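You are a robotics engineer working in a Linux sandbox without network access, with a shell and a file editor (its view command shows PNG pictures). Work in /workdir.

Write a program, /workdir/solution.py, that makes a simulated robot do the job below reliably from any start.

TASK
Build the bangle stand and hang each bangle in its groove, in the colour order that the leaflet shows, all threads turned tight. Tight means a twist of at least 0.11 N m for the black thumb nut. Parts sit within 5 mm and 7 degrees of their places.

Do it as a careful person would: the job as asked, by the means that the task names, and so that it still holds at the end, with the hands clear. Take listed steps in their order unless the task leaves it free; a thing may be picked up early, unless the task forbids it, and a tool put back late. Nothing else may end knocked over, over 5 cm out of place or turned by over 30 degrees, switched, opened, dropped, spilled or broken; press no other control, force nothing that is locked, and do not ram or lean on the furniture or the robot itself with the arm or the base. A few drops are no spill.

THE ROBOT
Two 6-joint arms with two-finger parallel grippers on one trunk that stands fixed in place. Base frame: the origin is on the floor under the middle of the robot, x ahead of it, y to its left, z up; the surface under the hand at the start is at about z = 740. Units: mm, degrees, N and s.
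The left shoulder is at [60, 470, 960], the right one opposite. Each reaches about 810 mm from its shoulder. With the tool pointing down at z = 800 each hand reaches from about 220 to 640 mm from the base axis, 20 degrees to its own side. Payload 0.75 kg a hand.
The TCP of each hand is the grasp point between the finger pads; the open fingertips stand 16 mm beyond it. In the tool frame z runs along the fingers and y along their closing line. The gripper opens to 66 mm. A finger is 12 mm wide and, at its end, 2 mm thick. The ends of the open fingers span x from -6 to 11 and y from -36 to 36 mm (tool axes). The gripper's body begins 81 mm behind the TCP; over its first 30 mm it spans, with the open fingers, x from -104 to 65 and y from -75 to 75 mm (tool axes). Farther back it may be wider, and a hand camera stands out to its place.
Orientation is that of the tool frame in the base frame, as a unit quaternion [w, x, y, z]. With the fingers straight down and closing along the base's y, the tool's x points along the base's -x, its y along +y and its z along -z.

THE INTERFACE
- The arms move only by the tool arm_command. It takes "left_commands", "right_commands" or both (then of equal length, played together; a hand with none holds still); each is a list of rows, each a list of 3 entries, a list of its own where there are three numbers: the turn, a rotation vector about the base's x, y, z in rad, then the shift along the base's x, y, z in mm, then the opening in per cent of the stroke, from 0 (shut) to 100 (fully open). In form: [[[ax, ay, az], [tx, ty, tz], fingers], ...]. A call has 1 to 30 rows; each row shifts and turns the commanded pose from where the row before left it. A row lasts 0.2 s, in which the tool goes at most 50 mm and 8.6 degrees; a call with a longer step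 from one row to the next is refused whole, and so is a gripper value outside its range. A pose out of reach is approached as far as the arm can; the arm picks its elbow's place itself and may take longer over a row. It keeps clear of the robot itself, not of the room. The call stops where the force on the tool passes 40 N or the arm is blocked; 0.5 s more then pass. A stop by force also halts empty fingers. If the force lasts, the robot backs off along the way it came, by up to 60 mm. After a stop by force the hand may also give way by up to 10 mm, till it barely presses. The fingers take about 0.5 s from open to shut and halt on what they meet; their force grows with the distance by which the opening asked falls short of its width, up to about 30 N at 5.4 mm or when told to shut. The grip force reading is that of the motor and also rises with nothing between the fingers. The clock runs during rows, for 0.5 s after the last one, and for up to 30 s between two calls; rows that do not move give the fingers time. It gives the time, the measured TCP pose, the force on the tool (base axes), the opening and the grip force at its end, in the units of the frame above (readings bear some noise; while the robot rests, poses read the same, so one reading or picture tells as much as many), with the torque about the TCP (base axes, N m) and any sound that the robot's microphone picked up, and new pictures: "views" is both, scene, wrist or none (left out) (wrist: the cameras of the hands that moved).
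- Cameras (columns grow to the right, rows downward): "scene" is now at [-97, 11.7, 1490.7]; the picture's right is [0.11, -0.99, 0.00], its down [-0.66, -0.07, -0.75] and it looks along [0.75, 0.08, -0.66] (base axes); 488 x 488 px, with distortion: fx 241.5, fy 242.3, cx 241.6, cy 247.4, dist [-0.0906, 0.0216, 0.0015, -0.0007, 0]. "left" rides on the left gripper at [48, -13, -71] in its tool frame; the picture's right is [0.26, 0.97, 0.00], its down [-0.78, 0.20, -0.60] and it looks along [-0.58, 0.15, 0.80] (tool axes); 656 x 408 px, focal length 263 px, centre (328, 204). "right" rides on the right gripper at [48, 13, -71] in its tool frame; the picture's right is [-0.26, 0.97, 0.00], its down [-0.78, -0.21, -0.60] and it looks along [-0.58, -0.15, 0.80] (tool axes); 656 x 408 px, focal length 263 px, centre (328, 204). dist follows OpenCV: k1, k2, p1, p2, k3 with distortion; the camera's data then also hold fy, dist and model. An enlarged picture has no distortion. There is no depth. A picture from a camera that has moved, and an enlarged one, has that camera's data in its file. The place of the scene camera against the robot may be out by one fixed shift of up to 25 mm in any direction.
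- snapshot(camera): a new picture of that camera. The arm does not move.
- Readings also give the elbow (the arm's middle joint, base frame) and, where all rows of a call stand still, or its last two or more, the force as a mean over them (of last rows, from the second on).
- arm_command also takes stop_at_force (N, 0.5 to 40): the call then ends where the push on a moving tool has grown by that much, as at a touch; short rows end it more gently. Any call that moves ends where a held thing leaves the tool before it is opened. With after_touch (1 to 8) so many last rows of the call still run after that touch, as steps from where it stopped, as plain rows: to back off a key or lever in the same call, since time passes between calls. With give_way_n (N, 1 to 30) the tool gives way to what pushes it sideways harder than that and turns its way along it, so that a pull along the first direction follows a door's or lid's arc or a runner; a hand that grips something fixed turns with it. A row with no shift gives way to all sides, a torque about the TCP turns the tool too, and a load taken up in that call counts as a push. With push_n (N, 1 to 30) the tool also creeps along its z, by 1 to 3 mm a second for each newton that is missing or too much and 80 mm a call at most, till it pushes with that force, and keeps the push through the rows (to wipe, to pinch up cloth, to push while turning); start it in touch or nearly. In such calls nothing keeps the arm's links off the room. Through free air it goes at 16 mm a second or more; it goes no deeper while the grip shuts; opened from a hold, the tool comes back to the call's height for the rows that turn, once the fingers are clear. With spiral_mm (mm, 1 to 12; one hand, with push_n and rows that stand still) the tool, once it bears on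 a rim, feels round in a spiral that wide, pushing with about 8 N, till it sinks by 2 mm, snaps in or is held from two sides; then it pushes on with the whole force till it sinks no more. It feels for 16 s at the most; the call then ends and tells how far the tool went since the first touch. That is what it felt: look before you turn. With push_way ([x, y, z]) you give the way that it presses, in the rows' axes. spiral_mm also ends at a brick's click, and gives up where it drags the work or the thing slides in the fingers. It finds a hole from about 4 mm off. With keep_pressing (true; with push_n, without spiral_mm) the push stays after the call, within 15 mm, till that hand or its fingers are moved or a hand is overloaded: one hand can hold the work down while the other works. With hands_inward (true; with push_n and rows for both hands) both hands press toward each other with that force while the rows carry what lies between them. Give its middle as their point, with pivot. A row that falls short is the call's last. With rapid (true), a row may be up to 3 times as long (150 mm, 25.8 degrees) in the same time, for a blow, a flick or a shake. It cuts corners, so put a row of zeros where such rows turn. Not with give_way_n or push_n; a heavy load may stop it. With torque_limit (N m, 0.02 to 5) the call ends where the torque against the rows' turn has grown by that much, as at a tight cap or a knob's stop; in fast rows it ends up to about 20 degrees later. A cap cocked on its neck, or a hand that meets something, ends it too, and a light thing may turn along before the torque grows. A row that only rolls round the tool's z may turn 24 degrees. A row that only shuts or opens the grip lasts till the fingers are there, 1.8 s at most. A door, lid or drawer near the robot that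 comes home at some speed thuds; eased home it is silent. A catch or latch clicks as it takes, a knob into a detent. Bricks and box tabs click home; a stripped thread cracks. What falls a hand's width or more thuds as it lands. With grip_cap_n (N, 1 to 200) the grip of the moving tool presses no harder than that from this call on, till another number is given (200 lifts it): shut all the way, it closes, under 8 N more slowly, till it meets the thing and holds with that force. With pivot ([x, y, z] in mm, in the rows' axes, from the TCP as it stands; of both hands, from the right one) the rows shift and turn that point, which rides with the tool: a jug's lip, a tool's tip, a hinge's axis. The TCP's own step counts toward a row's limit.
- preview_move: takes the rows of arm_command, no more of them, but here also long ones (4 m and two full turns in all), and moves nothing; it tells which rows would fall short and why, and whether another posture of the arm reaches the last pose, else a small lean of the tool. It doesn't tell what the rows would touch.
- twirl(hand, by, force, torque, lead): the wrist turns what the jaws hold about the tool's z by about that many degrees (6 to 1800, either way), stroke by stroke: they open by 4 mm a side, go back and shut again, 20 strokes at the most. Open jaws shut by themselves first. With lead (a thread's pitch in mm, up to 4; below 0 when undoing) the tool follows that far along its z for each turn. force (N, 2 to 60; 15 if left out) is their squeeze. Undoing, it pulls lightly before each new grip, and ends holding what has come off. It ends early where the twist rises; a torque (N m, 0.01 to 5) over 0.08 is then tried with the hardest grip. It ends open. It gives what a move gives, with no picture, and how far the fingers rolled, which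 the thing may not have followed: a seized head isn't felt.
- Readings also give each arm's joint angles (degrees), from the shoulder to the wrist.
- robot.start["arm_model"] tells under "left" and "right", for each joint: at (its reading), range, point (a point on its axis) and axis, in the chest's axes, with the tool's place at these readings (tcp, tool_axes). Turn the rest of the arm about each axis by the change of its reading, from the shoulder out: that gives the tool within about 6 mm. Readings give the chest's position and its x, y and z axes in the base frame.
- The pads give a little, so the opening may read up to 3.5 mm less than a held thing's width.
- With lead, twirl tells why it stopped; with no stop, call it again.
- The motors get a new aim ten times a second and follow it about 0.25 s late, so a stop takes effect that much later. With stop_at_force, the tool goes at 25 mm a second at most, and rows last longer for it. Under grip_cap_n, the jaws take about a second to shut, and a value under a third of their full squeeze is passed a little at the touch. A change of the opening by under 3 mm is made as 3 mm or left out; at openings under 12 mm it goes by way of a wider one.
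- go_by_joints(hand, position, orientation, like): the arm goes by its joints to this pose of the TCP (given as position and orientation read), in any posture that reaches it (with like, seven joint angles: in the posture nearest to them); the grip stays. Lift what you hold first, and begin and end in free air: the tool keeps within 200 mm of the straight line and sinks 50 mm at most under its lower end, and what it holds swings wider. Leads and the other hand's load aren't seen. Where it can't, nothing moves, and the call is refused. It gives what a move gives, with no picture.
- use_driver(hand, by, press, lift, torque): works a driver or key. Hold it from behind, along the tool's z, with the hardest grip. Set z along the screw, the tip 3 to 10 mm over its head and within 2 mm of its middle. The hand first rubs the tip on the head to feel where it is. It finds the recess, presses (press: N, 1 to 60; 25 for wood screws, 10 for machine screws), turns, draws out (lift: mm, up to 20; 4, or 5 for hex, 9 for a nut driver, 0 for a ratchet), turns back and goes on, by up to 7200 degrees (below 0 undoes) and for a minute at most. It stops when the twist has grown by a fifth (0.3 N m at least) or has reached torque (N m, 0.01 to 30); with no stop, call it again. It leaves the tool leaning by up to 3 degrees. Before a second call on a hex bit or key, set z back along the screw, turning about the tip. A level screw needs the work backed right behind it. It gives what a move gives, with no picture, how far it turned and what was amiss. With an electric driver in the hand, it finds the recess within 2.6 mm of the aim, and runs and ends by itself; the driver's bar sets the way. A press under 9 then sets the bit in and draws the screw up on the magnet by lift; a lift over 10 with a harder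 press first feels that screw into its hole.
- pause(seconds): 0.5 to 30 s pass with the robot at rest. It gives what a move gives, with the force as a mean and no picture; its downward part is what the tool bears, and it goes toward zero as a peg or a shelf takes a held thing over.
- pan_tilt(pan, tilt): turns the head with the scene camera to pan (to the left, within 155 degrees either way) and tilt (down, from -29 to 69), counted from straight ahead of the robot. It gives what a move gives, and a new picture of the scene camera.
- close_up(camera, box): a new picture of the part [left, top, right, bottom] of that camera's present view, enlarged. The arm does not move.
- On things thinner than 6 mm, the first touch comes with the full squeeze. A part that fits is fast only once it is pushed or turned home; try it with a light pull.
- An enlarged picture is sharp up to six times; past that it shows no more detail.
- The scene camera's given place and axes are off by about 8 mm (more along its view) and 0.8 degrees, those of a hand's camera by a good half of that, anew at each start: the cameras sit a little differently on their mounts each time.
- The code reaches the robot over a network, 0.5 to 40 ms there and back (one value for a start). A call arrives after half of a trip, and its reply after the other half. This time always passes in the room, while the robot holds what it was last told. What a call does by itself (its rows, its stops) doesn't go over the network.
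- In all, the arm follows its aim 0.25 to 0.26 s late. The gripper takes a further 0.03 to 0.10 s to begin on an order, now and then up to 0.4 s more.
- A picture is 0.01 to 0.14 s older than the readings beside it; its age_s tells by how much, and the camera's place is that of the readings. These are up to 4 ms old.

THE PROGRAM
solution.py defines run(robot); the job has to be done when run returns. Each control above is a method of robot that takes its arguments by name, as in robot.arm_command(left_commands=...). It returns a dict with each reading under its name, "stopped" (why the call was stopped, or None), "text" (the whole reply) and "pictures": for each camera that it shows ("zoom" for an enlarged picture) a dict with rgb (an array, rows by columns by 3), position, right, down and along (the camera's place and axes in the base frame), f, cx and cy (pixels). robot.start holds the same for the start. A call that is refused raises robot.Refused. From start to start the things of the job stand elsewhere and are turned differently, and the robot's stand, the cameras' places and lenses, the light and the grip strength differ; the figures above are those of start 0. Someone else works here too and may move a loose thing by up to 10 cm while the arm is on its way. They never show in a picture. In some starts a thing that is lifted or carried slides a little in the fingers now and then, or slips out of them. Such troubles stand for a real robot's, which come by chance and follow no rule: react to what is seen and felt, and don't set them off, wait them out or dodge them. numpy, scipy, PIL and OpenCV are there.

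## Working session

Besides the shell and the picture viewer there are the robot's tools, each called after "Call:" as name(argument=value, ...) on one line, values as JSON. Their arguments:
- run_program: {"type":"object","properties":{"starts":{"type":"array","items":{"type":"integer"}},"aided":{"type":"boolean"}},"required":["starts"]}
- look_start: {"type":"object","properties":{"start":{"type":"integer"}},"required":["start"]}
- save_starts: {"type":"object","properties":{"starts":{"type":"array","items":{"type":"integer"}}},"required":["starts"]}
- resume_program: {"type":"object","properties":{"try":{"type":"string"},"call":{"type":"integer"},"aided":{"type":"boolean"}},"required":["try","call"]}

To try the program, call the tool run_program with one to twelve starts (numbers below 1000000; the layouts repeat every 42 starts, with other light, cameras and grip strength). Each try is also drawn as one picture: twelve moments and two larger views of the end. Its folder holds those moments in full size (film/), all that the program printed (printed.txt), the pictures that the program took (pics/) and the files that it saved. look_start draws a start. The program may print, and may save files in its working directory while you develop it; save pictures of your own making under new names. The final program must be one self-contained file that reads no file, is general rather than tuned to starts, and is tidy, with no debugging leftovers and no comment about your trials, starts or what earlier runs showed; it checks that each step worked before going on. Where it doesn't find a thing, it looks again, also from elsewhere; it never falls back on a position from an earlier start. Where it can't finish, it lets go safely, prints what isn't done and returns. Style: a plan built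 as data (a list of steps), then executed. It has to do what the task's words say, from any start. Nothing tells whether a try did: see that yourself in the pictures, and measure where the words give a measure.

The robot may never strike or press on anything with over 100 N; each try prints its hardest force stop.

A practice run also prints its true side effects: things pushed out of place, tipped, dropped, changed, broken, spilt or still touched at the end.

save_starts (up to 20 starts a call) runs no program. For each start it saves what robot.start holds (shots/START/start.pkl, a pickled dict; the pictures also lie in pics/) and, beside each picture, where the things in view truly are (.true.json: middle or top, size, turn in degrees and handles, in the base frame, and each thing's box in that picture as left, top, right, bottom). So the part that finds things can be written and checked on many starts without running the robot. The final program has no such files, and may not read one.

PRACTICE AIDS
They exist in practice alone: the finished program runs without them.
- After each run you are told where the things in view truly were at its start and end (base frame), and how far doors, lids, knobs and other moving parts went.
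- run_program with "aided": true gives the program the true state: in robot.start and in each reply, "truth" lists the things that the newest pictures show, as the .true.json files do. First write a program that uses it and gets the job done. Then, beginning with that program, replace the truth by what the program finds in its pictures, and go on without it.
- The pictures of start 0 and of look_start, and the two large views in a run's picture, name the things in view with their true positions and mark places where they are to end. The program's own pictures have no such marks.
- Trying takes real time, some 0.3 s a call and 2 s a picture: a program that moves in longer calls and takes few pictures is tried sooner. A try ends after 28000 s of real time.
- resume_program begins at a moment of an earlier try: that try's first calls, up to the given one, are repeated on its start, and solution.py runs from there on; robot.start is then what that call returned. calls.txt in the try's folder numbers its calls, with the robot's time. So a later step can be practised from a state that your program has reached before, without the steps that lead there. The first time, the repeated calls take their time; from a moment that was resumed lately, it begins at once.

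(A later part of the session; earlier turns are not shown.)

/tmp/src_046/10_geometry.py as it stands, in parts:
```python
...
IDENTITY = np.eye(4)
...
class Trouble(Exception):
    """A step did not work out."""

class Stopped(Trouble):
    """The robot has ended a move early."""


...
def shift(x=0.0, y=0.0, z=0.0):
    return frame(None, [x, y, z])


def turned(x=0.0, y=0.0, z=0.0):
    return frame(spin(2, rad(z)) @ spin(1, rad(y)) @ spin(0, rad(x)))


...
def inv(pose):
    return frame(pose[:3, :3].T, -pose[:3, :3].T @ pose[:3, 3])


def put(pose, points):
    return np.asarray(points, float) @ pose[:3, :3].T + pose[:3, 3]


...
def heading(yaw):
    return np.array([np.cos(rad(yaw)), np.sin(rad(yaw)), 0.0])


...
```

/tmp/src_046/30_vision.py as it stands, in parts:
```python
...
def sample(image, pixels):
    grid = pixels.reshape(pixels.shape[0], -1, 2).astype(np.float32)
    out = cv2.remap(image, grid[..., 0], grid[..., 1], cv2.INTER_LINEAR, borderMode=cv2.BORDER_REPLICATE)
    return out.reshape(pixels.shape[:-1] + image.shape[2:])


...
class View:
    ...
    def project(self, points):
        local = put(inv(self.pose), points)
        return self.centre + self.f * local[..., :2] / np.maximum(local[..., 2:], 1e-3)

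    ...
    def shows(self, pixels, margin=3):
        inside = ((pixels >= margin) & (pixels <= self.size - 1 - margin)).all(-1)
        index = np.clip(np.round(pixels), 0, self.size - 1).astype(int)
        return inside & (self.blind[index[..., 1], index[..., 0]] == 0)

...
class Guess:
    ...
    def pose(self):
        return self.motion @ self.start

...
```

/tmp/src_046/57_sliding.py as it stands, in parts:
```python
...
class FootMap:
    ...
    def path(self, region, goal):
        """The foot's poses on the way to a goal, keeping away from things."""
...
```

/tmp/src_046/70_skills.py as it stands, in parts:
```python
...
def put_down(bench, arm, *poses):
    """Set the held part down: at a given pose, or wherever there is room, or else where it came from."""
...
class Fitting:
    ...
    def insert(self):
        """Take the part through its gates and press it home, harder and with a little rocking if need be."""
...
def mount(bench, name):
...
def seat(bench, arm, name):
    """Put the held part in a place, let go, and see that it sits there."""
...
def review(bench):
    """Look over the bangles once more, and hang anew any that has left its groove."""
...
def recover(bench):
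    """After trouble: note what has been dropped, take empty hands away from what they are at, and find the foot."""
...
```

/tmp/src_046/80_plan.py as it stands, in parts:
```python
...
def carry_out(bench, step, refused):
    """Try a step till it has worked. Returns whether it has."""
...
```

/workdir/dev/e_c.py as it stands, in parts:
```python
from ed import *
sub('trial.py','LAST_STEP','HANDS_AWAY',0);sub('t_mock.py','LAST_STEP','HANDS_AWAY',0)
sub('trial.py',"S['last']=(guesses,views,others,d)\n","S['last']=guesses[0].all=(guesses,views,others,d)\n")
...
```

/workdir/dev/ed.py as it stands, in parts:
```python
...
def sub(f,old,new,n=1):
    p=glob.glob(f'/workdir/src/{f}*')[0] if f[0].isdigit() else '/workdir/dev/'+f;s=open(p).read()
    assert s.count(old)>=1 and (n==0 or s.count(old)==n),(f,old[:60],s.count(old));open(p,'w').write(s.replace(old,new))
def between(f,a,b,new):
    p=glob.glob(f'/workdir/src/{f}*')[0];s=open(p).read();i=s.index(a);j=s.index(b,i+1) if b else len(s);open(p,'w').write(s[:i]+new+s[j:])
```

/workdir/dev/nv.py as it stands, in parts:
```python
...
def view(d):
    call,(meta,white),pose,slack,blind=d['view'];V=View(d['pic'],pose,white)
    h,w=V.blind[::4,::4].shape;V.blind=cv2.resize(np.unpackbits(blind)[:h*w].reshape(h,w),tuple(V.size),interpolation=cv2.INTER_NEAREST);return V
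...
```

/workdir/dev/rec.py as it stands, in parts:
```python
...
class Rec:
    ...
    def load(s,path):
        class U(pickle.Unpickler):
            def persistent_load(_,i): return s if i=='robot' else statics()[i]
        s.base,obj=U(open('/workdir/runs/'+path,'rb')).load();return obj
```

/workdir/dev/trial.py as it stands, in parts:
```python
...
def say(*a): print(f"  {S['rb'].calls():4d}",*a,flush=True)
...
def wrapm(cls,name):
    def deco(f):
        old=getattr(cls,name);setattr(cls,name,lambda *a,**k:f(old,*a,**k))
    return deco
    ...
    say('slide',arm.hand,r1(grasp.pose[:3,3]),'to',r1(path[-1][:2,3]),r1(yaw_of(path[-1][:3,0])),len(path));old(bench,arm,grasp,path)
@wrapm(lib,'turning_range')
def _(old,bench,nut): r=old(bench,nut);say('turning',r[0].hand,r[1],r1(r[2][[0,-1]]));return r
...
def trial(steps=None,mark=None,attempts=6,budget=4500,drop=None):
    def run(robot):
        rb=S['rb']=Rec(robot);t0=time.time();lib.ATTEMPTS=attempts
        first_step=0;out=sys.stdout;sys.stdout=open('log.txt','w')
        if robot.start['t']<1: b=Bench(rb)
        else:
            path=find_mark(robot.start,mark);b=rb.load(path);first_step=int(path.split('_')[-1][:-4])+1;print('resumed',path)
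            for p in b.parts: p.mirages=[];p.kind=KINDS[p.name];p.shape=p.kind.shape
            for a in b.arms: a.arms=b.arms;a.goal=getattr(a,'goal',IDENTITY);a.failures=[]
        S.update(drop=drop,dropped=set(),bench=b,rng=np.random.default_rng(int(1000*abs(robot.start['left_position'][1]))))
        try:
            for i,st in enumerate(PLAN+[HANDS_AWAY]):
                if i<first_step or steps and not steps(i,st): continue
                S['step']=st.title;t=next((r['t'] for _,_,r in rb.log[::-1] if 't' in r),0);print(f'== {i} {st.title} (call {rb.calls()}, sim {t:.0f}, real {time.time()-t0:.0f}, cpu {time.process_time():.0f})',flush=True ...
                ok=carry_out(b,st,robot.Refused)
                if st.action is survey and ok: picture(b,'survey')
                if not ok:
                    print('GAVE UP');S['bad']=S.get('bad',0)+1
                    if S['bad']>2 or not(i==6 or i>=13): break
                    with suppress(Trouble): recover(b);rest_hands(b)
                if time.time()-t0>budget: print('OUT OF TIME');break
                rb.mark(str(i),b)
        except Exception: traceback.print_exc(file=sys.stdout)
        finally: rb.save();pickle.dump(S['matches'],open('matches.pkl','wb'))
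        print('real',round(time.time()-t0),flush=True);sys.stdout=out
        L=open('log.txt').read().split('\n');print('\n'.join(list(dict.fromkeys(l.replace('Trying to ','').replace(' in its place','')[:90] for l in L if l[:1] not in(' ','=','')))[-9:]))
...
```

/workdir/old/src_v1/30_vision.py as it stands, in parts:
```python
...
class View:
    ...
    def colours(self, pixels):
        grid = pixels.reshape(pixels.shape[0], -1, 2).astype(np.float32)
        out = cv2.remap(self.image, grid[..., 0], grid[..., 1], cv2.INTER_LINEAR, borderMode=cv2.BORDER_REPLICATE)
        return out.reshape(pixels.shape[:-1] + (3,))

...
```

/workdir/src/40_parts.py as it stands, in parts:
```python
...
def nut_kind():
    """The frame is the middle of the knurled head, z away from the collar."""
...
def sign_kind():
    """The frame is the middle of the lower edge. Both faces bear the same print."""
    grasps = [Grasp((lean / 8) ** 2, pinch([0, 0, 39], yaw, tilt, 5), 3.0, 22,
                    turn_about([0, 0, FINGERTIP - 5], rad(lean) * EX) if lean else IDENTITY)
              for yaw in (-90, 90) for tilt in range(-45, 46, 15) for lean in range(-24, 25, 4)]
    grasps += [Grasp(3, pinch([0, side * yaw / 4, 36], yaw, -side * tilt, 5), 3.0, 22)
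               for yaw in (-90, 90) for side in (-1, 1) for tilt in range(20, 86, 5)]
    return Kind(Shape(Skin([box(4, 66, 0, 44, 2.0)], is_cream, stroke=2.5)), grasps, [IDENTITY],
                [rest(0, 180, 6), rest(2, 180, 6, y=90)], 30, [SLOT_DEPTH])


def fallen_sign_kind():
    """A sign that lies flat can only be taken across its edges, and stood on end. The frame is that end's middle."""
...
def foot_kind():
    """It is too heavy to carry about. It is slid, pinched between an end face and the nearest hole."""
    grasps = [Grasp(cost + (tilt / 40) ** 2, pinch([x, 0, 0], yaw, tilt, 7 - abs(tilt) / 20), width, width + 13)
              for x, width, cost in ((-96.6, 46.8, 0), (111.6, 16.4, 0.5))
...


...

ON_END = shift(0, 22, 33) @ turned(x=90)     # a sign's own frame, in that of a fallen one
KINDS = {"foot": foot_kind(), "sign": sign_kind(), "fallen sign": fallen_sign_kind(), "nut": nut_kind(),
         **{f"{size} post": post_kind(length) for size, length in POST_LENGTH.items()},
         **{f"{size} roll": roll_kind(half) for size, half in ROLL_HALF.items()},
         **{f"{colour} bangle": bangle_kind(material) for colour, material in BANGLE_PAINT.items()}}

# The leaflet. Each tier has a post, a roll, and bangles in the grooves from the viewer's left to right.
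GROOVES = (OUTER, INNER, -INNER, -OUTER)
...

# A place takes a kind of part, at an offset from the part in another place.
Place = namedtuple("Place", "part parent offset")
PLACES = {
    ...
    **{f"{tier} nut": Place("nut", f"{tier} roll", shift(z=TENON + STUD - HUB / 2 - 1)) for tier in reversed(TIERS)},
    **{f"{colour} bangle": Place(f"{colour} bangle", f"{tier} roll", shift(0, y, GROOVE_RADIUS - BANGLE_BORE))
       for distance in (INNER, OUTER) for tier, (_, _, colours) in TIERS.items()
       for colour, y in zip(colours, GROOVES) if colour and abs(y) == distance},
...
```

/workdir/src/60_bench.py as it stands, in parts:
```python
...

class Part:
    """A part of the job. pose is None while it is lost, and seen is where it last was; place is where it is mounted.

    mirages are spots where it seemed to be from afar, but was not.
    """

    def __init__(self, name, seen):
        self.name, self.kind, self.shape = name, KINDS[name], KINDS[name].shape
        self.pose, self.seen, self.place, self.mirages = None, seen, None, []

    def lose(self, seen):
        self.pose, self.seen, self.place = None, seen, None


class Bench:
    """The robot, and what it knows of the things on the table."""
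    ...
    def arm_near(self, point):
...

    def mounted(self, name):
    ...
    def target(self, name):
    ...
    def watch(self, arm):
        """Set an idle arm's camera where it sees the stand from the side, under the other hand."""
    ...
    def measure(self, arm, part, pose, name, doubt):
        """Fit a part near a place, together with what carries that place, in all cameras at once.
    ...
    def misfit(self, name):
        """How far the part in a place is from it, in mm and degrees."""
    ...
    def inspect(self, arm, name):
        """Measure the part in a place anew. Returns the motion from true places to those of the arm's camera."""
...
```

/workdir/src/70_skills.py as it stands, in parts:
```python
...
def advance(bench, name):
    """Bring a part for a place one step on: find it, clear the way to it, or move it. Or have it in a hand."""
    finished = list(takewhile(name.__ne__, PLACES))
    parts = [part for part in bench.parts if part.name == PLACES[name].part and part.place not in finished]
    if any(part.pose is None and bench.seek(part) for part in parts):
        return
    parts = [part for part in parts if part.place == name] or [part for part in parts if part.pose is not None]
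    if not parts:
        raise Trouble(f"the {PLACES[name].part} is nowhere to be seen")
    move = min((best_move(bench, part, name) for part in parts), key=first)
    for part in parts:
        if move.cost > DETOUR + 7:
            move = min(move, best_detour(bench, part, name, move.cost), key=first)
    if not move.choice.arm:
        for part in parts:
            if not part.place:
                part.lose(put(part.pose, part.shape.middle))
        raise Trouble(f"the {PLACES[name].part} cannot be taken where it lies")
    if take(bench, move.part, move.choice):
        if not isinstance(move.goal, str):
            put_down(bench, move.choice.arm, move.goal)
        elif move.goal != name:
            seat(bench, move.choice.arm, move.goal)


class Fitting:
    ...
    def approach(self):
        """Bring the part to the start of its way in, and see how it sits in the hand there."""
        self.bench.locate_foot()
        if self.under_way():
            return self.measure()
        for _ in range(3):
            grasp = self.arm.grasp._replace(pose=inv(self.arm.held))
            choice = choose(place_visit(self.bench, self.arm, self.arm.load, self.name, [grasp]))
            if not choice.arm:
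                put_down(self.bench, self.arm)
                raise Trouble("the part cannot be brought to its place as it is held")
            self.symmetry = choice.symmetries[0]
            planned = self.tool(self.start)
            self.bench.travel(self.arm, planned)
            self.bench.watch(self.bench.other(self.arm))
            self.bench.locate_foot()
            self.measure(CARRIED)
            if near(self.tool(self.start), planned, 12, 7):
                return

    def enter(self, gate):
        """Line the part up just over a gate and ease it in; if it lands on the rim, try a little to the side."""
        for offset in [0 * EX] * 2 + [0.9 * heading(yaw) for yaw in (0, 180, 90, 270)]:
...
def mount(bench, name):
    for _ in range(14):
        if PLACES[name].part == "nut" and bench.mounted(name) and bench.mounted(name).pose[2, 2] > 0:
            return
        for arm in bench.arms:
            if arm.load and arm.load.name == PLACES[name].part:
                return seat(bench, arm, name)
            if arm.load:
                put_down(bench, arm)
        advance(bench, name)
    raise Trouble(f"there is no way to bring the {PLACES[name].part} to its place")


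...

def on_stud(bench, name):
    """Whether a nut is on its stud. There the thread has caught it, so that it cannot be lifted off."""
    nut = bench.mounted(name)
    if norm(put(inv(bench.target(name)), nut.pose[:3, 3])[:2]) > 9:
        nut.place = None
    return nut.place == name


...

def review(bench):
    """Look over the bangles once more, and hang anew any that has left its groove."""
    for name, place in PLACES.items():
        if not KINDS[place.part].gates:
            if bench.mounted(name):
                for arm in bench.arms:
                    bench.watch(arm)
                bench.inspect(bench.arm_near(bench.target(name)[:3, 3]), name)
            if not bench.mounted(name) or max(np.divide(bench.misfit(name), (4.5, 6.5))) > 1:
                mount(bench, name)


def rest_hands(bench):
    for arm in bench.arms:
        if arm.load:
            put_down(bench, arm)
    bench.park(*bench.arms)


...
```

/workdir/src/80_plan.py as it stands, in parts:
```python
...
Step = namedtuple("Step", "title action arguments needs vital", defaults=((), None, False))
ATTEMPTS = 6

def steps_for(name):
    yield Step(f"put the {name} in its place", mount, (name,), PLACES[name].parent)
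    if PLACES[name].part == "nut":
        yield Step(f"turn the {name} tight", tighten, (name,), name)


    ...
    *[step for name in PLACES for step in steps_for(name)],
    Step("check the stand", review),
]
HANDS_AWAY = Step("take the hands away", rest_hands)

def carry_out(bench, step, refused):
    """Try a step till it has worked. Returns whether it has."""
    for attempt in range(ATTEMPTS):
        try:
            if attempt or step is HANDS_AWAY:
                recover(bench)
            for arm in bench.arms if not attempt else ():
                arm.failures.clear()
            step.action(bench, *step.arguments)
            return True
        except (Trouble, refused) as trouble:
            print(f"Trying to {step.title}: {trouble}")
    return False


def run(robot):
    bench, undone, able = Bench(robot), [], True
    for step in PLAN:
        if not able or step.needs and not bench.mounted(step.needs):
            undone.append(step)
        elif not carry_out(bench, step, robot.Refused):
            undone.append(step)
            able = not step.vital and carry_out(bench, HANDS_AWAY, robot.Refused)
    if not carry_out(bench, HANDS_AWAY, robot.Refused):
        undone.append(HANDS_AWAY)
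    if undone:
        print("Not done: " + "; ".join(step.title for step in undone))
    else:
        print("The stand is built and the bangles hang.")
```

```bash
cd /workdir; sed -n 22,29p src/10_geometry.py; sed -n 33,84p src/30_vision.py | grep -A5 "def shows"; cat > dev/e1.py <<'EOF'
from ed import *
sub('10','''class Stopped(Trouble):''','''class Missing(Trouble):
    """A part has been looked for everywhere."""


class Stopped(Trouble):''')
sub('40','''ON_END = shift(0, 22, 33) @ turned(x=90)     # a sign's own frame, in that of a fallen one
KINDS = {"foot": foot_kind(), "sign": sign_kind(), "fallen sign": fallen_sign_kind(), "nut": nut_kind(),''','''KINDS = {"foot": foot_kind(), "sign": sign_kind(), "fallen sign": fallen_sign_kind(), "nut": nut_kind(),''')
sub('40','''for colour, material in BANGLE_PAINT.items()}}
''','''for colour, material in BANGLE_PAINT.items()}}
ON_END = shift(0, 22, 33) @ turned(x=90)     # a sign's own frame, in that of a fallen one
''')
sub('40','''Both faces bear the same print."""''','''Both faces bear the same print, with a heading along the top."""''')
sub('40','''# A place takes a kind of part, at an offset from the part in another place.
Place = namedtuple("Place", "part parent offset")''','''# A place takes a kind of part, at an offset from the part in another place. Once filled, it may bar the way to a third.
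Place = namedtuple("Place", "part parent offset bars", defaults=(None,))''')
sub('40','''    **{f"{colour} bangle": Place(f"{colour} bangle", f"{tier} roll", shift(0, y, GROOVE_RADIUS - BANGLE_BORE))
''','''    **{f"{colour} bangle": Place(f"{colour} bangle", f"{tier} roll", shift(0, y, GROOVE_RADIUS - BANGLE_BORE),
                                 f"{colours[1 if y > 0 else 2]} bangle" if distance == OUTER else None)
''')
sub('60','''        self.name, self.kind, self.shape = name, KINDS[name], KINDS[name].shape
        self.pose, self.seen, self.place, self.mirages = None, seen, None, []

    def lose(self, seen):
        self.pose, self.seen, self.place = None, seen, None
''','''        self.name, self.mirages = name, []
        self.lose(seen)

    @property
    def shape(self):
        return self.kind.shape

    def lose(self, seen):
        self.kind, self.pose, self.seen, self.place = KINDS[self.name], None, seen, None
''')
sub('60','''class Part:''','''def lettering(view, pose):
    """How busy a view is where a sign at this pose has its heading."""
    face = 2 * np.sign(put(inv(pose), view.eye)[0])
    pixels = view.project(put(pose, np.array([[[face, y, z] for z in range(31, 38)] for y in range(-22, 23)])))
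    light, shown = np.log(10 + sample(view.image, pixels).mean(-1)), view.shows(pixels)
    return (np.abs(np.diff(light, axis=0)) * (shown[1:] & shown[:-1])).mean()


class Part:''')
sub('70','''        raise Trouble(f"the {PLACES[name].part} is nowhere to be seen")
''','''        raise Missing(f"the {PLACES[name].part} is nowhere to be seen")
    for part in parts:
        if part.kind is KINDS["sign"] and abs(part.pose[2, 0]) > 0.6:
            part.kind, part.pose = KINDS["fallen sign"], part.pose @ inv(ON_END)
''')
sub('70','''            self.measure(CARRIED)
''','''            try:
                self.measure(CARRIED)
            except Trouble:     # it has swung round in the fingers
                put_down(self.bench, self.arm)
                raise
''')
sub('70','''            if arm.load and arm.load.name == PLACES[name].part:
                return seat(bench, arm, name)
            if arm.load:
''','''            if arm.load and arm.load.kind is KINDS["fallen sign"] and name == "sign":
                stand_on_end(bench, arm)
            elif arm.load and arm.load.name == PLACES[name].part:
                return seat(bench, arm, name)
            elif arm.load:
''')
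sub('70','''def on_stud(bench, name):''','''def stand_on_end(bench, arm):
    """Put a fallen sign in the slot, where it can be taken by its faces, and read which of its edges is the top."""
    sign = arm.load
    seat(bench, arm, "sign")
    views = bench.views(arm, put(sign.pose, sign.shape.corners), 15)
    sign.pose = max((sign.pose @ turned(z=yaw) @ ON_END for yaw in (0, 180)),
                    key=lambda pose: sum(lettering(view, pose) for view in views))
    sign.kind = KINDS["sign"]._replace(symmetries=[IDENTITY, turned(z=180)])


def on_stud(bench, name):''')
between('70','def review(bench):','def rest_hands','''def review(bench, name):
    """Look at a bangle once more, and hang it anew if it has left its groove."""
    if bench.mounted(name):
        for arm in bench.arms:
            bench.watch(arm)
        bench.inspect(bench.arm_near(bench.target(name)[:3, 3]), name)
    if not bench.mounted(name) or max(np.divide(bench.misfit(name), (4.5, 6.5))) > 1:
        mount(bench, name)


''')
sub('80','''mount, (name,), PLACES[name].parent)''','''mount, (name,), PLACES[name].bars or PLACES[name].parent)''')
sub('80','''    Step("check the stand", review),
''','''    *[Step(f"check the {name}", review, (name,), name) for name in PLACES if name.endswith("bangle")],
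''')
between('80','def carry_out',None,'''def carry_out(bench, step, refused):
    """Try a step till it has worked. Returns whether it has."""
    failures = 0
    while failures < ATTEMPTS:
        try:
            if failures or step is HANDS_AWAY:
                recover(bench)
            for arm in bench.arms if not failures else ():
                arm.failures.clear()
            step.action(bench, *step.arguments)
            return True
        except (Trouble, refused) as trouble:
            print(f"Trying to {step.title}: {trouble}")
            failures += 3 if isinstance(trouble, Missing) else 1
    return False


def work_through(bench, steps, refused):
    """Carry out steps in their order. Returns those that are not done."""
    undone, able = [], True
    for step in steps:
        if not able or step.needs and not bench.mounted(step.needs):
            undone.append(step)
        elif not carry_out(bench, step, refused):
            undone.append(step)
            able = not step.vital and carry_out(bench, HANDS_AWAY, refused)
    return undone


def run(robot):
    bench, undone = Bench(robot), PLAN
    for _ in range(ROUNDS):
        undone = work_through(bench, undone, robot.Refused)
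    undone += work_through(bench, [HANDS_AWAY], robot.Refused)
    if undone:
        print("Not done: " + "; ".join(step.title for step in undone))
    else:
        print("The stand is built and the bangles hang.")
''')
sub('80','ATTEMPTS = 6','ATTEMPTS, ROUNDS = 6, 2')
sub('trial.py','p.mirages=[];p.kind=KINDS[p.name];p.shape=p.kind.shape','p.mirages=[];p.kind=KINDS[p.name]')
sub('trial.py',"if i<first_step or steps and not steps(i,st): continue","if i<first_step or steps and not steps(i,st) or st.needs and not b.mounted(st.needs): continue")
sub('trial.py',"@wrapm(lib,'turning_range')","""@wrapm(lib,'lettering')
def _(old,v,pose): r=old(v,pose);say('lettering',round(float(r),3));return r
@wrapm(lib,'turning_range')""")
EOF
/tmp/py e1.py; awk 'length>120' src/*.py; cat > solution.py <<'EOF'
import sys; sys.path.insert(0,'/workdir/dev')
from trial import trial
run=trial(budget=1500,drop={'sign':1.0},mark=['046_start%d/mark_5.pkl'%s for s in (378,382,386,387,391,396,399,401,410,412,414,416)],steps=lambda i,st:i<7)
EOF
grep -h "== 6 " runs/046_start{386,387,391,396,399,401,412,414}/log.txt; sed -n 1,3p runs/046_start386/calls.txt; grep -n "Rec\b" -A12 dev/rec.py | head -60
```

```text
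class Trouble(Exception):
    """A step did not work out."""


class Stopped(Trouble):
    """The robot has ended a move early."""
    def shows(self, pixels, margin=3):
        inside = ((pixels >= margin) & (pixels <= self.size - 1 - margin)).all(-1)
        index = np.clip(np.round(pixels), 0, self.size - 1).astype(int)
        return inside & (self.blind[index[..., 1], index[..., 0]] == 0)

    def cover(self, shape, pose, grow):
== 6 put the sign in its place (call 105, sim 106, real 260, cpu 33)
== 6 put the sign in its place (call 105, sim 112, real 251, cpu 35)
== 6 put the sign in its place (call 112, sim 111, real 267, cpu 34)
== 6 put the sign in its place (call 98, sim 102, real 251, cpu 33)
== 6 put the sign in its place (call 184, sim 188, real 381, cpu 42)
== 6 put the sign in its place (call 98, sim 101, real 251, cpu 34)
== 6 put the sign in its place (call 101, sim 105, real 248, cpu 33)
== 6 put the sign in its place (call 114, sim 114, real 258, cpu 31)
1 2.8 s arm_command
2 4.9 s arm_command
3 5.0 s close_up
14:class Rec:
15-    "logs every call"
16-    def __init__(s,robot):
17-        s._r=robot;s.log=[('start',{},s._strip(robot.start))];s.start=robot.start;s.Refused=robot.Refused;s.base=0
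18-    def _strip(s,r):
19-        o={k:v for k,v in r.items() if k!='pictures'}
20-        o['pictures']={c:{k:v for k,v in p.items() if k!='rgb'} for c,p in r.get('pictures',{}).items()}
21-        return o
22-    def __getattr__(s,n):
23-        f=getattr(s._r,n)
24-        def g(**k):
25-            r=f(**k);s.log.append((n,k,s._strip(r)));return r
26-        return g
```

Call:
run_program(starts=[386,391,396,401,412,414,350,416])

```text
start 386: the program ran to its end; ended at 133 s after 157 calls; force stops 0; side effects: none; picture: runs/047_start386/film.png
truly, at the start (base frame, mm): bangle stand foot middle [472.0, 61.0, 752.0], turned -85.0 degrees; price sign middle [563.0, -262.0, 772.0], turned -88.0 degrees; short post middle [545.0, 298.0, 801.0], turned -93.0 degrees; long velvet roll middle [339.0, 473.0, 764.0], turned -100.0 degrees; red bangle middle [469.0, -204.0, 777.0], turned -88.0 degrees; orange bangle middle [374.0, -123.0, 777.0], turned -88.0 degrees; yellow bangle middle [380.0, -291.0, 777.0], turned -88.0 degrees; green bangle middle [471.0, -246.0, 777.0], turned -88.0 degrees; middling post middle [552.0, 434.0, 826.0], turned -93.0 degrees; long velvet roll middle [373.0, 255.0, 761.0], turned -179.0 degrees; teal bangle middle [377.0, -207.0, 777.0], turned -88.0 degrees; blue bangle middle [466.0, -120.0, 777.0], turned -88.0 degrees; purple bangle middle [472.0, -288.0, 777.0], turned -88.0 degrees; pink bangle middle [375.0, -165.0, 777.0], turned -88.0 degrees; tall post middle [549.0, 366.0, 851.0], turned -93.0 degrees; short velvet roll middle [485.0, 423.0, 764.0], turned -110.0 degrees
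truly, at the end (base frame, mm): bangle stand foot middle [391.0, 69.0, 752.0], turned -33.0 degrees; price sign middle [495.0, -50.0, 742.0], turned -136.0 degrees; short post middle [545.0, 298.0, 801.0], turned -93.0 degrees; long velvet roll middle [339.0, 473.0, 764.0], turned -100.0 degrees; red bangle middle [468.0, -204.0, 777.0], turned -88.0 degrees; orange bangle middle [373.0, -124.0, 777.0], turned -88.0 degrees; yellow bangle middle [379.0, -291.0, 777.0], turned -88.0 degrees; green bangle middle [470.0, -246.0, 778.0], turned -88.0 degrees; middling post middle [552.0, 434.0, 826.0], turned -93.0 degrees; long velvet roll middle [373.0, 255.0, 761.0], turned -179.0 degrees; teal bangle middle [376.0, -207.0, 777.0], turned -88.0 degrees; blue bangle middle [465.0, -120.0, 778.0], turned -88.0 degrees; purple bangle middle [471.0, -288.0, 778.0], turned -88.0 degrees; pink bangle middle [375.0, -166.0, 777.0], turned -88.0 degrees; tall post middle [549.0, 366.0, 851.0], turned -93.0 degrees; short velvet roll middle [485.0, 423.0, 764.0], turned -110.0 degrees
put the sign: DROP sign at [405. -34. 868.]
put the sign: the sign cannot be taken where it lies
GAVE UP
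real 601

start 391: the program ran to its end; ended at 132 s after 142 calls; force stops 0; side effects: none; picture: runs/047_start391/film.png
truly, at the start (base frame, mm): bangle stand foot middle [466.0, 51.0, 752.0], turned 86.0 degrees; price sign middle [545.0, -327.0, 772.0], turned -90.0 degrees; short post middle [545.0, 241.0, 801.0], turned -96.0 degrees; long velvet roll middle [318.0, 271.0, 764.0], turned 89.0 degrees; red bangle middle [454.0, -265.0, 777.0], turned -90.0 degrees; orange bangle middle [361.0, -181.0, 777.0], turned -90.0 degrees; yellow bangle middle [362.0, -349.0, 777.0], turned -90.0 degrees; green bangle middle [454.0, -307.0, 777.0], turned -90.0 degrees; middling post middle [559.0, 376.0, 826.0], turned -96.0 degrees; long velvet roll middle [417.0, 323.0, 764.0], turned -96.0 degrees; teal bangle middle [362.0, -265.0, 777.0], turned -90.0 degrees; blue bangle middle [453.0, -181.0, 777.0], turned -90.0 degrees; purple bangle middle [454.0, -349.0, 777.0], turned -90.0 degrees; pink bangle middle [362.0, -223.0, 777.0], turned -90.0 degrees; tall post middle [552.0, 308.0, 851.0], turned -96.0 degrees; short velvet roll middle [489.0, 360.0, 764.0], turned 85.0 degrees
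truly, at the end (base frame, mm): bangle stand foot middle [388.0, 19.0, 752.0], turned -27.0 degrees; price sign middle [449.0, -111.0, 742.0], turned -118.0 degrees; short post middle [545.0, 241.0, 801.0], turned -96.0 degrees; long velvet roll middle [318.0, 271.0, 764.0], turned 89.0 degrees; red bangle middle [453.0, -265.0, 777.0], turned -90.0 degrees; orange bangle middle [361.0, -181.0, 777.0], turned -90.0 degrees; yellow bangle middle [360.0, -349.0, 777.0], turned -90.0 degrees; green bangle middle [453.0, -307.0, 778.0], turned -90.0 degrees; middling post middle [559.0, 376.0, 826.0], turned -96.0 degrees; long velvet roll middle [417.0, 323.0, 764.0], turned -96.0 degrees; teal bangle middle [361.0, -265.0, 777.0], turned -90.0 degrees; blue bangle middle [453.0, -181.0, 778.0], turned -90.0 degrees; purple bangle middle [452.0, -349.0, 778.0], turned -90.0 degrees; pink bangle middle [361.0, -223.0, 778.0], turned -90.0 degrees; tall post middle [552.0, 308.0, 851.0], turned -96.0 degrees; short velvet roll middle [489.0, 360.0, 764.0], turned 85.0 degrees
put the sign: DROP sign at [ 471. -119.  862.]
put the sign: the sign cannot be taken where it lies
GAVE UP
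real 578

start 396: the program ran to its end; ended at 208 s after 247 calls; force stops 0; side effects: none; picture: runs/047_start396/film.png
truly, at the start (base frame, mm): bangle stand foot middle [395.0, -77.0, 752.0], turned 44.0 degrees; price sign middle [500.0, -417.0, 772.0], turned -89.0 degrees; short post middle [503.0, 134.0, 801.0], turned -95.0 degrees; long velvet roll middle [311.0, 218.0, 764.0], turned -95.0 degrees; red bangle middle [407.0, -357.0, 777.0], turned -89.0 degrees; orange bangle middle [314.0, -274.0, 777.0], turned -89.0 degrees; yellow bangle middle [316.0, -442.0, 777.0], turned -89.0 degrees; green bangle middle [408.0, -399.0, 777.0], turned -89.0 degrees; middling post middle [514.0, 270.0, 826.0], turned -95.0 degrees; long velvet roll middle [373.0, 213.0, 764.0], turned -95.0 degrees; teal bangle middle [315.0, -358.0, 777.0], turned -89.0 degrees; blue bangle middle [406.0, -273.0, 777.0], turned -89.0 degrees; purple bangle middle [408.0, -441.0, 777.0], turned -89.0 degrees; pink bangle middle [314.0, -316.0, 777.0], turned -89.0 degrees; tall post middle [508.0, 202.0, 851.0], turned -95.0 degrees; short velvet roll middle [532.0, 323.0, 761.0], turned -3.0 degrees
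truly, at the end (base frame, mm): bangle stand foot middle [364.0, -99.0, 752.0], turned 119.0 degrees; price sign middle [450.0, -274.0, 759.0], turned -75.0 degrees; short post middle [503.0, 134.0, 801.0], turned -95.0 degrees; long velvet roll middle [311.0, 218.0, 764.0], turned -95.0 degrees; red bangle middle [407.0, -357.0, 777.0], turned -89.0 degrees; orange bangle middle [314.0, -274.0, 777.0], turned -89.0 degrees; yellow bangle middle [316.0, -442.0, 777.0], turned -89.0 degrees; green bangle middle [408.0, -399.0, 777.0], turned -89.0 degrees; middling post middle [514.0, 270.0, 826.0], turned -95.0 degrees; long velvet roll middle [373.0, 213.0, 764.0], turned -95.0 degrees; teal bangle middle [315.0, -358.0, 777.0], turned -89.0 degrees; blue bangle middle [405.0, -273.0, 777.0], turned -89.0 degrees; purple bangle middle [408.0, -441.0, 777.0], turned -89.0 degrees; pink bangle middle [314.0, -316.0, 777.0], turned -89.0 degrees; tall post middle [508.0, 202.0, 851.0], turned -95.0 degrees; short velvet roll middle [532.0, 323.0, 761.0], turned -3.0 degrees
put the sign: DROP sign at [ 504. -236.  864.]
put the sign: the sign cannot be taken where it lies
put the sign: the right hand closed to 0 mm instead of 3
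GAVE UP
real 925

start 401: the program ran to its end; ended at 178 s after 176 calls; force stops 0; side effects: bs sign is still touched; picture: runs/047_start401/film.png
truly, at the start (base frame, mm): bangle stand foot middle [489.0, 9.0, 752.0], turned 9.0 degrees; price sign middle [550.0, -384.0, 772.0], turned -83.0 degrees; short post middle [552.0, 209.0, 801.0], turned -91.0 degrees; long velvet roll middle [310.0, 260.0, 761.0], turned 106.0 degrees; red bangle middle [452.0, -333.0, 777.0], turned -83.0 degrees; orange bangle middle [350.0, -260.0, 777.0], turned -83.0 degrees; yellow bangle middle [370.0, -427.0, 777.0], turned -83.0 degrees; green bangle middle [457.0, -375.0, 777.0], turned -83.0 degrees; middling post middle [554.0, 345.0, 826.0], turned -91.0 degrees; long velvet roll middle [417.0, 279.0, 764.0], turned -91.0 degrees; teal bangle middle [360.0, -344.0, 777.0], turned -83.0 degrees; blue bangle middle [442.0, -249.0, 777.0], turned -83.0 degrees; purple bangle middle [462.0, -416.0, 777.0], turned -83.0 degrees; pink bangle middle [355.0, -302.0, 777.0], turned -83.0 degrees; tall post middle [553.0, 277.0, 851.0], turned -91.0 degrees; short velvet roll middle [483.0, 301.0, 764.0], turned 77.0 degrees
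truly, at the end (base frame, mm): bangle stand foot middle [388.0, 10.0, 752.0], turned -29.0 degrees; price sign middle [337.0, -86.0, 821.0], turned -129.0 degrees; short post middle [552.0, 209.0, 801.0], turned -91.0 degrees; long velvet roll middle [310.0, 260.0, 761.0], turned 106.0 degrees; red bangle middle [450.0, -334.0, 778.0], turned -83.0 degrees; orange bangle middle [349.0, -261.0, 778.0], turned -83.0 degrees; yellow bangle middle [368.0, -428.0, 778.0], turned -83.0 degrees; green bangle middle [452.0, -376.0, 777.0], turned -83.0 degrees; middling post middle [554.0, 345.0, 826.0], turned -91.0 degrees; long velvet roll middle [417.0, 279.0, 764.0], turned -91.0 degrees; teal bangle middle [359.0, -344.0, 778.0], turned -83.0 degrees; blue bangle middle [462.0, -548.0, 746.0], turned 89.0 degrees; purple bangle middle [459.0, -418.0, 778.0], turned -83.0 degrees; pink bangle middle [354.0, -303.0, 778.0], turned -83.0 degrees; tall post middle [553.0, 277.0, 851.0], turned -91.0 degrees; short velvet roll middle [483.0, 301.0, 764.0], turned 77.0 degrees
put the sign: DROP sign at [ 505. -249.  869.]
put the sign: the right arm was stopped: stopped in row 1 (right hand): the held thing lef
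put the sign: there is no room to put the sign down
GAVE UP
real 782

start 412: the program ran to its end; ended at 132 s after 138 calls; force stops 0; side effects: none; picture: runs/047_start412/film.png
truly, at the start (base frame, mm): bangle stand foot middle [496.0, 51.0, 752.0], turned -81.0 degrees; price sign middle [594.0, -339.0, 772.0], turned -87.0 degrees; short post middle [611.0, 263.0, 801.0], turned -96.0 degrees; long velvet roll middle [394.0, 386.0, 764.0], turned 84.0 degrees; red bangle middle [499.0, -282.0, 777.0], turned -87.0 degrees; orange bangle middle [402.0, -203.0, 777.0], turned -87.0 degrees; yellow bangle middle [411.0, -370.0, 777.0], turned -87.0 degrees; green bangle middle [501.0, -324.0, 777.0], turned -87.0 degrees; middling post middle [624.0, 398.0, 826.0], turned -96.0 degrees; long velvet roll middle [480.0, 358.0, 764.0], turned -97.0 degrees; teal bangle middle [407.0, -286.0, 777.0], turned -87.0 degrees; blue bangle middle [494.0, -198.0, 777.0], turned -87.0 degrees; purple bangle middle [503.0, -366.0, 777.0], turned -87.0 degrees; pink bangle middle [405.0, -245.0, 777.0], turned -87.0 degrees; tall post middle [617.0, 331.0, 851.0], turned -96.0 degrees; short velvet roll middle [550.0, 255.0, 764.0], turned -107.0 degrees
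truly, at the end (base frame, mm): bangle stand foot middle [396.0, 28.0, 752.0], turned -13.0 degrees; price sign middle [488.0, -124.0, 742.0], turned -40.0 degrees; short post middle [611.0, 263.0, 801.0], turned -96.0 degrees; long velvet roll middle [394.0, 386.0, 764.0], turned 84.0 degrees; red bangle middle [499.0, -282.0, 777.0], turned -87.0 degrees; orange bangle middle [402.0, -203.0, 777.0], turned -87.0 degrees; yellow bangle middle [411.0, -370.0, 777.0], turned -87.0 degrees; green bangle middle [501.0, -324.0, 777.0], turned -87.0 degrees; middling post middle [624.0, 398.0, 826.0], turned -96.0 degrees; long velvet roll middle [480.0, 358.0, 764.0], turned -97.0 degrees; teal bangle middle [407.0, -286.0, 777.0], turned -87.0 degrees; blue bangle middle [494.0, -198.0, 777.0], turned -87.0 degrees; purple bangle middle [503.0, -366.0, 777.0], turned -87.0 degrees; pink bangle middle [405.0, -245.0, 777.0], turned -87.0 degrees; tall post middle [617.0, 331.0, 851.0], turned -96.0 degrees; short velvet roll middle [550.0, 255.0, 764.0], turned -107.0 degrees
put the sign: DROP sign at [479. -83. 863.]
put the sign: the sign cannot be taken where it lies
GAVE UP
real 563

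start 414: the program ran to its end; ended at 282 s after 281 calls; force stops 0; side effects: none; picture: runs/047_start414/film.png
truly, at the start (base frame, mm): bangle stand foot middle [552.0, -110.0, 752.0], turned -102.0 degrees; price sign middle [637.0, -411.0, 772.0], turned -83.0 degrees; short post middle [615.0, 130.0, 801.0], turned -103.0 degrees; long velvet roll middle [437.0, 240.0, 764.0], turned -103.0 degrees; red bangle middle [538.0, -361.0, 777.0], turned -83.0 degrees; orange bangle middle [436.0, -290.0, 777.0], turned -83.0 degrees; yellow bangle middle [458.0, -456.0, 777.0], turned -83.0 degrees; green bangle middle [544.0, -403.0, 777.0], turned -83.0 degrees; middling post middle [645.0, 263.0, 826.0], turned -103.0 degrees; long velvet roll middle [498.0, 227.0, 764.0], turned -103.0 degrees; teal bangle middle [447.0, -373.0, 777.0], turned -83.0 degrees; blue bangle middle [527.0, -278.0, 777.0], turned -83.0 degrees; purple bangle middle [549.0, -444.0, 777.0], turned -83.0 degrees; pink bangle middle [442.0, -331.0, 777.0], turned -83.0 degrees; tall post middle [630.0, 196.0, 851.0], turned -103.0 degrees; short velvet roll middle [541.0, 123.0, 764.0], turned -85.0 degrees
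truly, at the end (base frame, mm): bangle stand foot middle [408.0, -30.0, 752.0], turned -4.0 degrees; price sign middle [401.0, -134.0, 777.0], turned 176.0 degrees; short post middle [615.0, 130.0, 801.0], turned -103.0 degrees; long velvet roll middle [437.0, 240.0, 764.0], turned -103.0 degrees; red bangle middle [541.0, -361.0, 777.0], turned -82.0 degrees; orange bangle middle [439.0, -290.0, 777.0], turned -82.0 degrees; yellow bangle middle [461.0, -456.0, 777.0], turned -82.0 degrees; green bangle middle [411.0, -213.0, 770.0], turned -90.0 degrees; middling post middle [645.0, 263.0, 826.0], turned -103.0 degrees; long velvet roll middle [498.0, 227.0, 764.0], turned -103.0 degrees; teal bangle middle [450.0, -373.0, 777.0], turned -82.0 degrees; blue bangle middle [530.0, -278.0, 777.0], turned -82.0 degrees; purple bangle middle [603.0, -52.0, 770.0], turned -89.0 degrees; pink bangle middle [444.0, -332.0, 777.0], turned -82.0 degrees; tall post middle [630.0, 196.0, 851.0], turned -103.0 degrees; short velvet roll middle [541.0, 123.0, 764.0], turned -85.0 degrees
put the sign: DROP sign at [ 655. -344.  840.]
real 1094

start 350: the program ran to its end; ended at 238 s after 251 calls; force stops 1, the hardest at 40 N; side effects: none; picture: runs/047_start350/film.png
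truly, at the start (base frame, mm): bangle stand foot middle [553.0, -17.0, 752.0], turned -8.0 degrees; price sign middle [611.0, -352.0, 772.0], turned -92.0 degrees; short post middle [628.0, 201.0, 801.0], turned -92.0 degrees; long velvet roll middle [419.0, 253.0, 764.0], turned -82.0 degrees; red bangle middle [522.0, -286.0, 777.0], turned -92.0 degrees; orange bangle middle [433.0, -199.0, 777.0], turned -92.0 degrees; yellow bangle middle [426.0, -366.0, 777.0], turned -92.0 degrees; green bangle middle [520.0, -328.0, 777.0], turned -92.0 degrees; middling post middle [633.0, 337.0, 826.0], turned -92.0 degrees; long velvet roll middle [495.0, 274.0, 764.0], turned -92.0 degrees; teal bangle middle [430.0, -282.0, 777.0], turned -92.0 degrees; blue bangle middle [525.0, -202.0, 777.0], turned -92.0 degrees; purple bangle middle [518.0, -370.0, 777.0], turned -92.0 degrees; pink bangle middle [432.0, -241.0, 777.0], turned -92.0 degrees; tall post middle [631.0, 269.0, 851.0], turned -92.0 degrees; short velvet roll middle [552.0, 344.0, 764.0], turned -90.0 degrees
truly, at the end (base frame, mm): bangle stand foot middle [421.0, 12.0, 752.0], turned -4.0 degrees; price sign middle [413.0, -93.0, 777.0], turned 175.0 degrees; short post middle [628.0, 201.0, 801.0], turned -92.0 degrees; long velvet roll middle [419.0, 253.0, 764.0], turned -82.0 degrees; red bangle middle [522.0, -286.0, 777.0], turned -92.0 degrees; orange bangle middle [433.0, -199.0, 777.0], turned -92.0 degrees; yellow bangle middle [427.0, -366.0, 777.0], turned -92.0 degrees; green bangle middle [520.0, -328.0, 777.0], turned -92.0 degrees; middling post middle [633.0, 337.0, 826.0], turned -92.0 degrees; long velvet roll middle [495.0, 274.0, 764.0], turned -92.0 degrees; teal bangle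 middle [430.0, -283.0, 777.0], turned -92.0 degrees; blue bangle middle [525.0, -202.0, 777.0], turned -92.0 degrees; purple bangle middle [519.0, -370.0, 777.0], turned -92.0 degrees; pink bangle middle [432.0, -241.0, 777.0], turned -92.0 degrees; tall post middle [631.0, 269.0, 851.0], turned -92.0 degrees; short velvet roll middle [552.0, 344.0, 764.0], turned -90.0 degrees
set the foot where both arms reach it: the foot is no longer where it was
set the foot where both arms reach it: the right arm was stopped: stopped in row 3 (right 
put the sign: DROP sign at [ 537. -162.  871.]
real 1031

start 416: the program ran to its end; ended at 281 s after 300 calls; force stops 0; side effects: none; picture: runs/047_start416/film.png
truly, at the start (base frame, mm): bangle stand foot middle [534.0, -45.0, 752.0], turned -90.0 degrees; price sign middle [563.0, -387.0, 772.0], turned -93.0 degrees; short post middle [598.0, 191.0, 801.0], turned -88.0 degrees; long velvet roll middle [353.0, 176.0, 762.0], turned -55.0 degrees; red bangle middle [476.0, -320.0, 777.0], turned -93.0 degrees; orange bangle middle [389.0, -230.0, 777.0], turned -93.0 degrees; yellow bangle middle [379.0, -398.0, 777.0], turned -93.0 degrees; green bangle middle [473.0, -362.0, 777.0], turned -93.0 degrees; middling post middle [594.0, 327.0, 826.0], turned -88.0 degrees; long velvet roll middle [460.0, 255.0, 764.0], turned -88.0 degrees; teal bangle middle [384.0, -314.0, 777.0], turned -93.0 degrees; blue bangle middle [480.0, -236.0, 777.0], turned -93.0 degrees; purple bangle middle [471.0, -403.0, 777.0], turned -93.0 degrees; pink bangle middle [386.0, -272.0, 777.0], turned -93.0 degrees; tall post middle [596.0, 259.0, 851.0], turned -88.0 degrees; short velvet roll middle [522.0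, 257.0, 764.0], turned -88.0 degrees
truly, at the end (base frame, mm): bangle stand foot middle [384.0, -56.0, 752.0], turned -7.0 degrees; price sign middle [371.0, -159.0, 777.0], turned 173.0 degrees; short post middle [598.0, 191.0, 801.0], turned -88.0 degrees; long velvet roll middle [353.0, 176.0, 762.0], turned -55.0 degrees; red bangle middle [423.0, -523.0, 746.0], turned 170.0 degrees; orange bangle middle [389.0, -230.0, 777.0], turned -93.0 degrees; yellow bangle middle [379.0, -398.0, 777.0], turned -93.0 degrees; green bangle middle [473.0, -362.0, 777.0], turned -93.0 degrees; middling post middle [594.0, 327.0, 826.0], turned -88.0 degrees; long velvet roll middle [460.0, 255.0, 764.0], turned -88.0 degrees; teal bangle middle [384.0, -314.0, 777.0], turned -93.0 degrees; blue bangle middle [480.0, -236.0, 777.0], turned -93.0 degrees; purple bangle middle [471.0, -403.0, 777.0], turned -93.0 degrees; pink bangle middle [386.0, -272.0, 777.0], turned -93.0 degrees; tall post middle [596.0, 259.0, 851.0], turned -88.0 degrees; short velvet roll middle [522.0, 257.0, 764.0], turned -88.0 degrees
put the sign: DROP sign at [ 539. -287.  867.]
put the sign: the right arm was stopped: stopped in row 15 (right hand): the held thing le
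real 1174
```

```bash
cd /workdir; wc -l src/*; ls runs | tail -12; cat src/80_plan.py
```

```text
   139 src/10_geometry.py
    64 src/20_kinematics.py
   201 src/25_solids.py
   372 src/30_vision.py
   259 src/40_parts.py
   313 src/50_robot.py
   233 src/55_planning.py
   151 src/57_sliding.py
   417 src/60_bench.py
   619 src/70_skills.py
    65 src/80_plan.py
  2833 total
046_start410
046_start412
046_start414
046_start416
047_start350
047_start386
047_start391
047_start396
047_start401
047_start412
047_start414
047_start416


# ---------------------------------------------------------------- the plan

# needs names the place that has to be filled before a step can begin. Without a vital step, nothing more can be done.
Step = namedtuple("Step", "title action arguments needs vital", defaults=((), None, False))
ATTEMPTS, ROUNDS = 6, 2


def steps_for(name):
    yield Step(f"put the {name} in its place", mount, (name,), PLACES[name].bars or PLACES[name].parent)
    if PLACES[name].part == "nut":
        yield Step(f"turn the {name} tight", tighten, (name,), name)


PLAN = [
    Step("take the hands out of the view", clear_view, vital=True),
    Step("find the foot", level_head, vital=True),
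    Step("find the parts", survey, vital=True),
    *[Step(f"calibrate the {hand} arm", calibrate, (hand,), vital=True) for hand in SIDE],
    Step("set the foot where both arms reach it", bring_foot),
    *[step for name in PLACES for step in steps_for(name)],
    *[Step(f"check the {name}", review, (name,), name) for name in PLACES if name.endswith("bangle")],
]
HANDS_AWAY = Step("take the hands away", rest_hands)


def carry_out(bench, step, refused):
    """Try a step till it has worked. Returns whether it has."""
    failures = 0
    while failures < ATTEMPTS:
        try:
            if failures or step is HANDS_AWAY:
                recover(bench)
            for arm in bench.arms if not failures else ():
                arm.failures.clear()
            step.action(bench, *step.arguments)
            return True
        except (Trouble, refused) as trouble:
            print(f"Trying to {step.title}: {trouble}")
            failures += 3 if isinstance(trouble, Missing) else 1
    return False


def work_through(bench, steps, refused):
    """Carry out steps in their order. Returns those that are not done."""
    undone, able = [], True
    for step in steps:
        if not able or step.needs and not bench.mounted(step.needs):
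            undone.append(step)
        elif not carry_out(bench, step, refused):
            undone.append(step)
            able = not step.vital and carry_out(bench, HANDS_AWAY, refused)
    return undone


def run(robot):
    bench, undone = Bench(robot), PLAN
    for _ in range(ROUNDS):
        undone = work_through(bench, undone, robot.Refused)
    undone += work_through(bench, [HANDS_AWAY], robot.Refused)
    if undone:
        print("Not done: " + "; ".join(step.title for step in undone))
    else:
        print("The stand is built and the bangles hang.")
```

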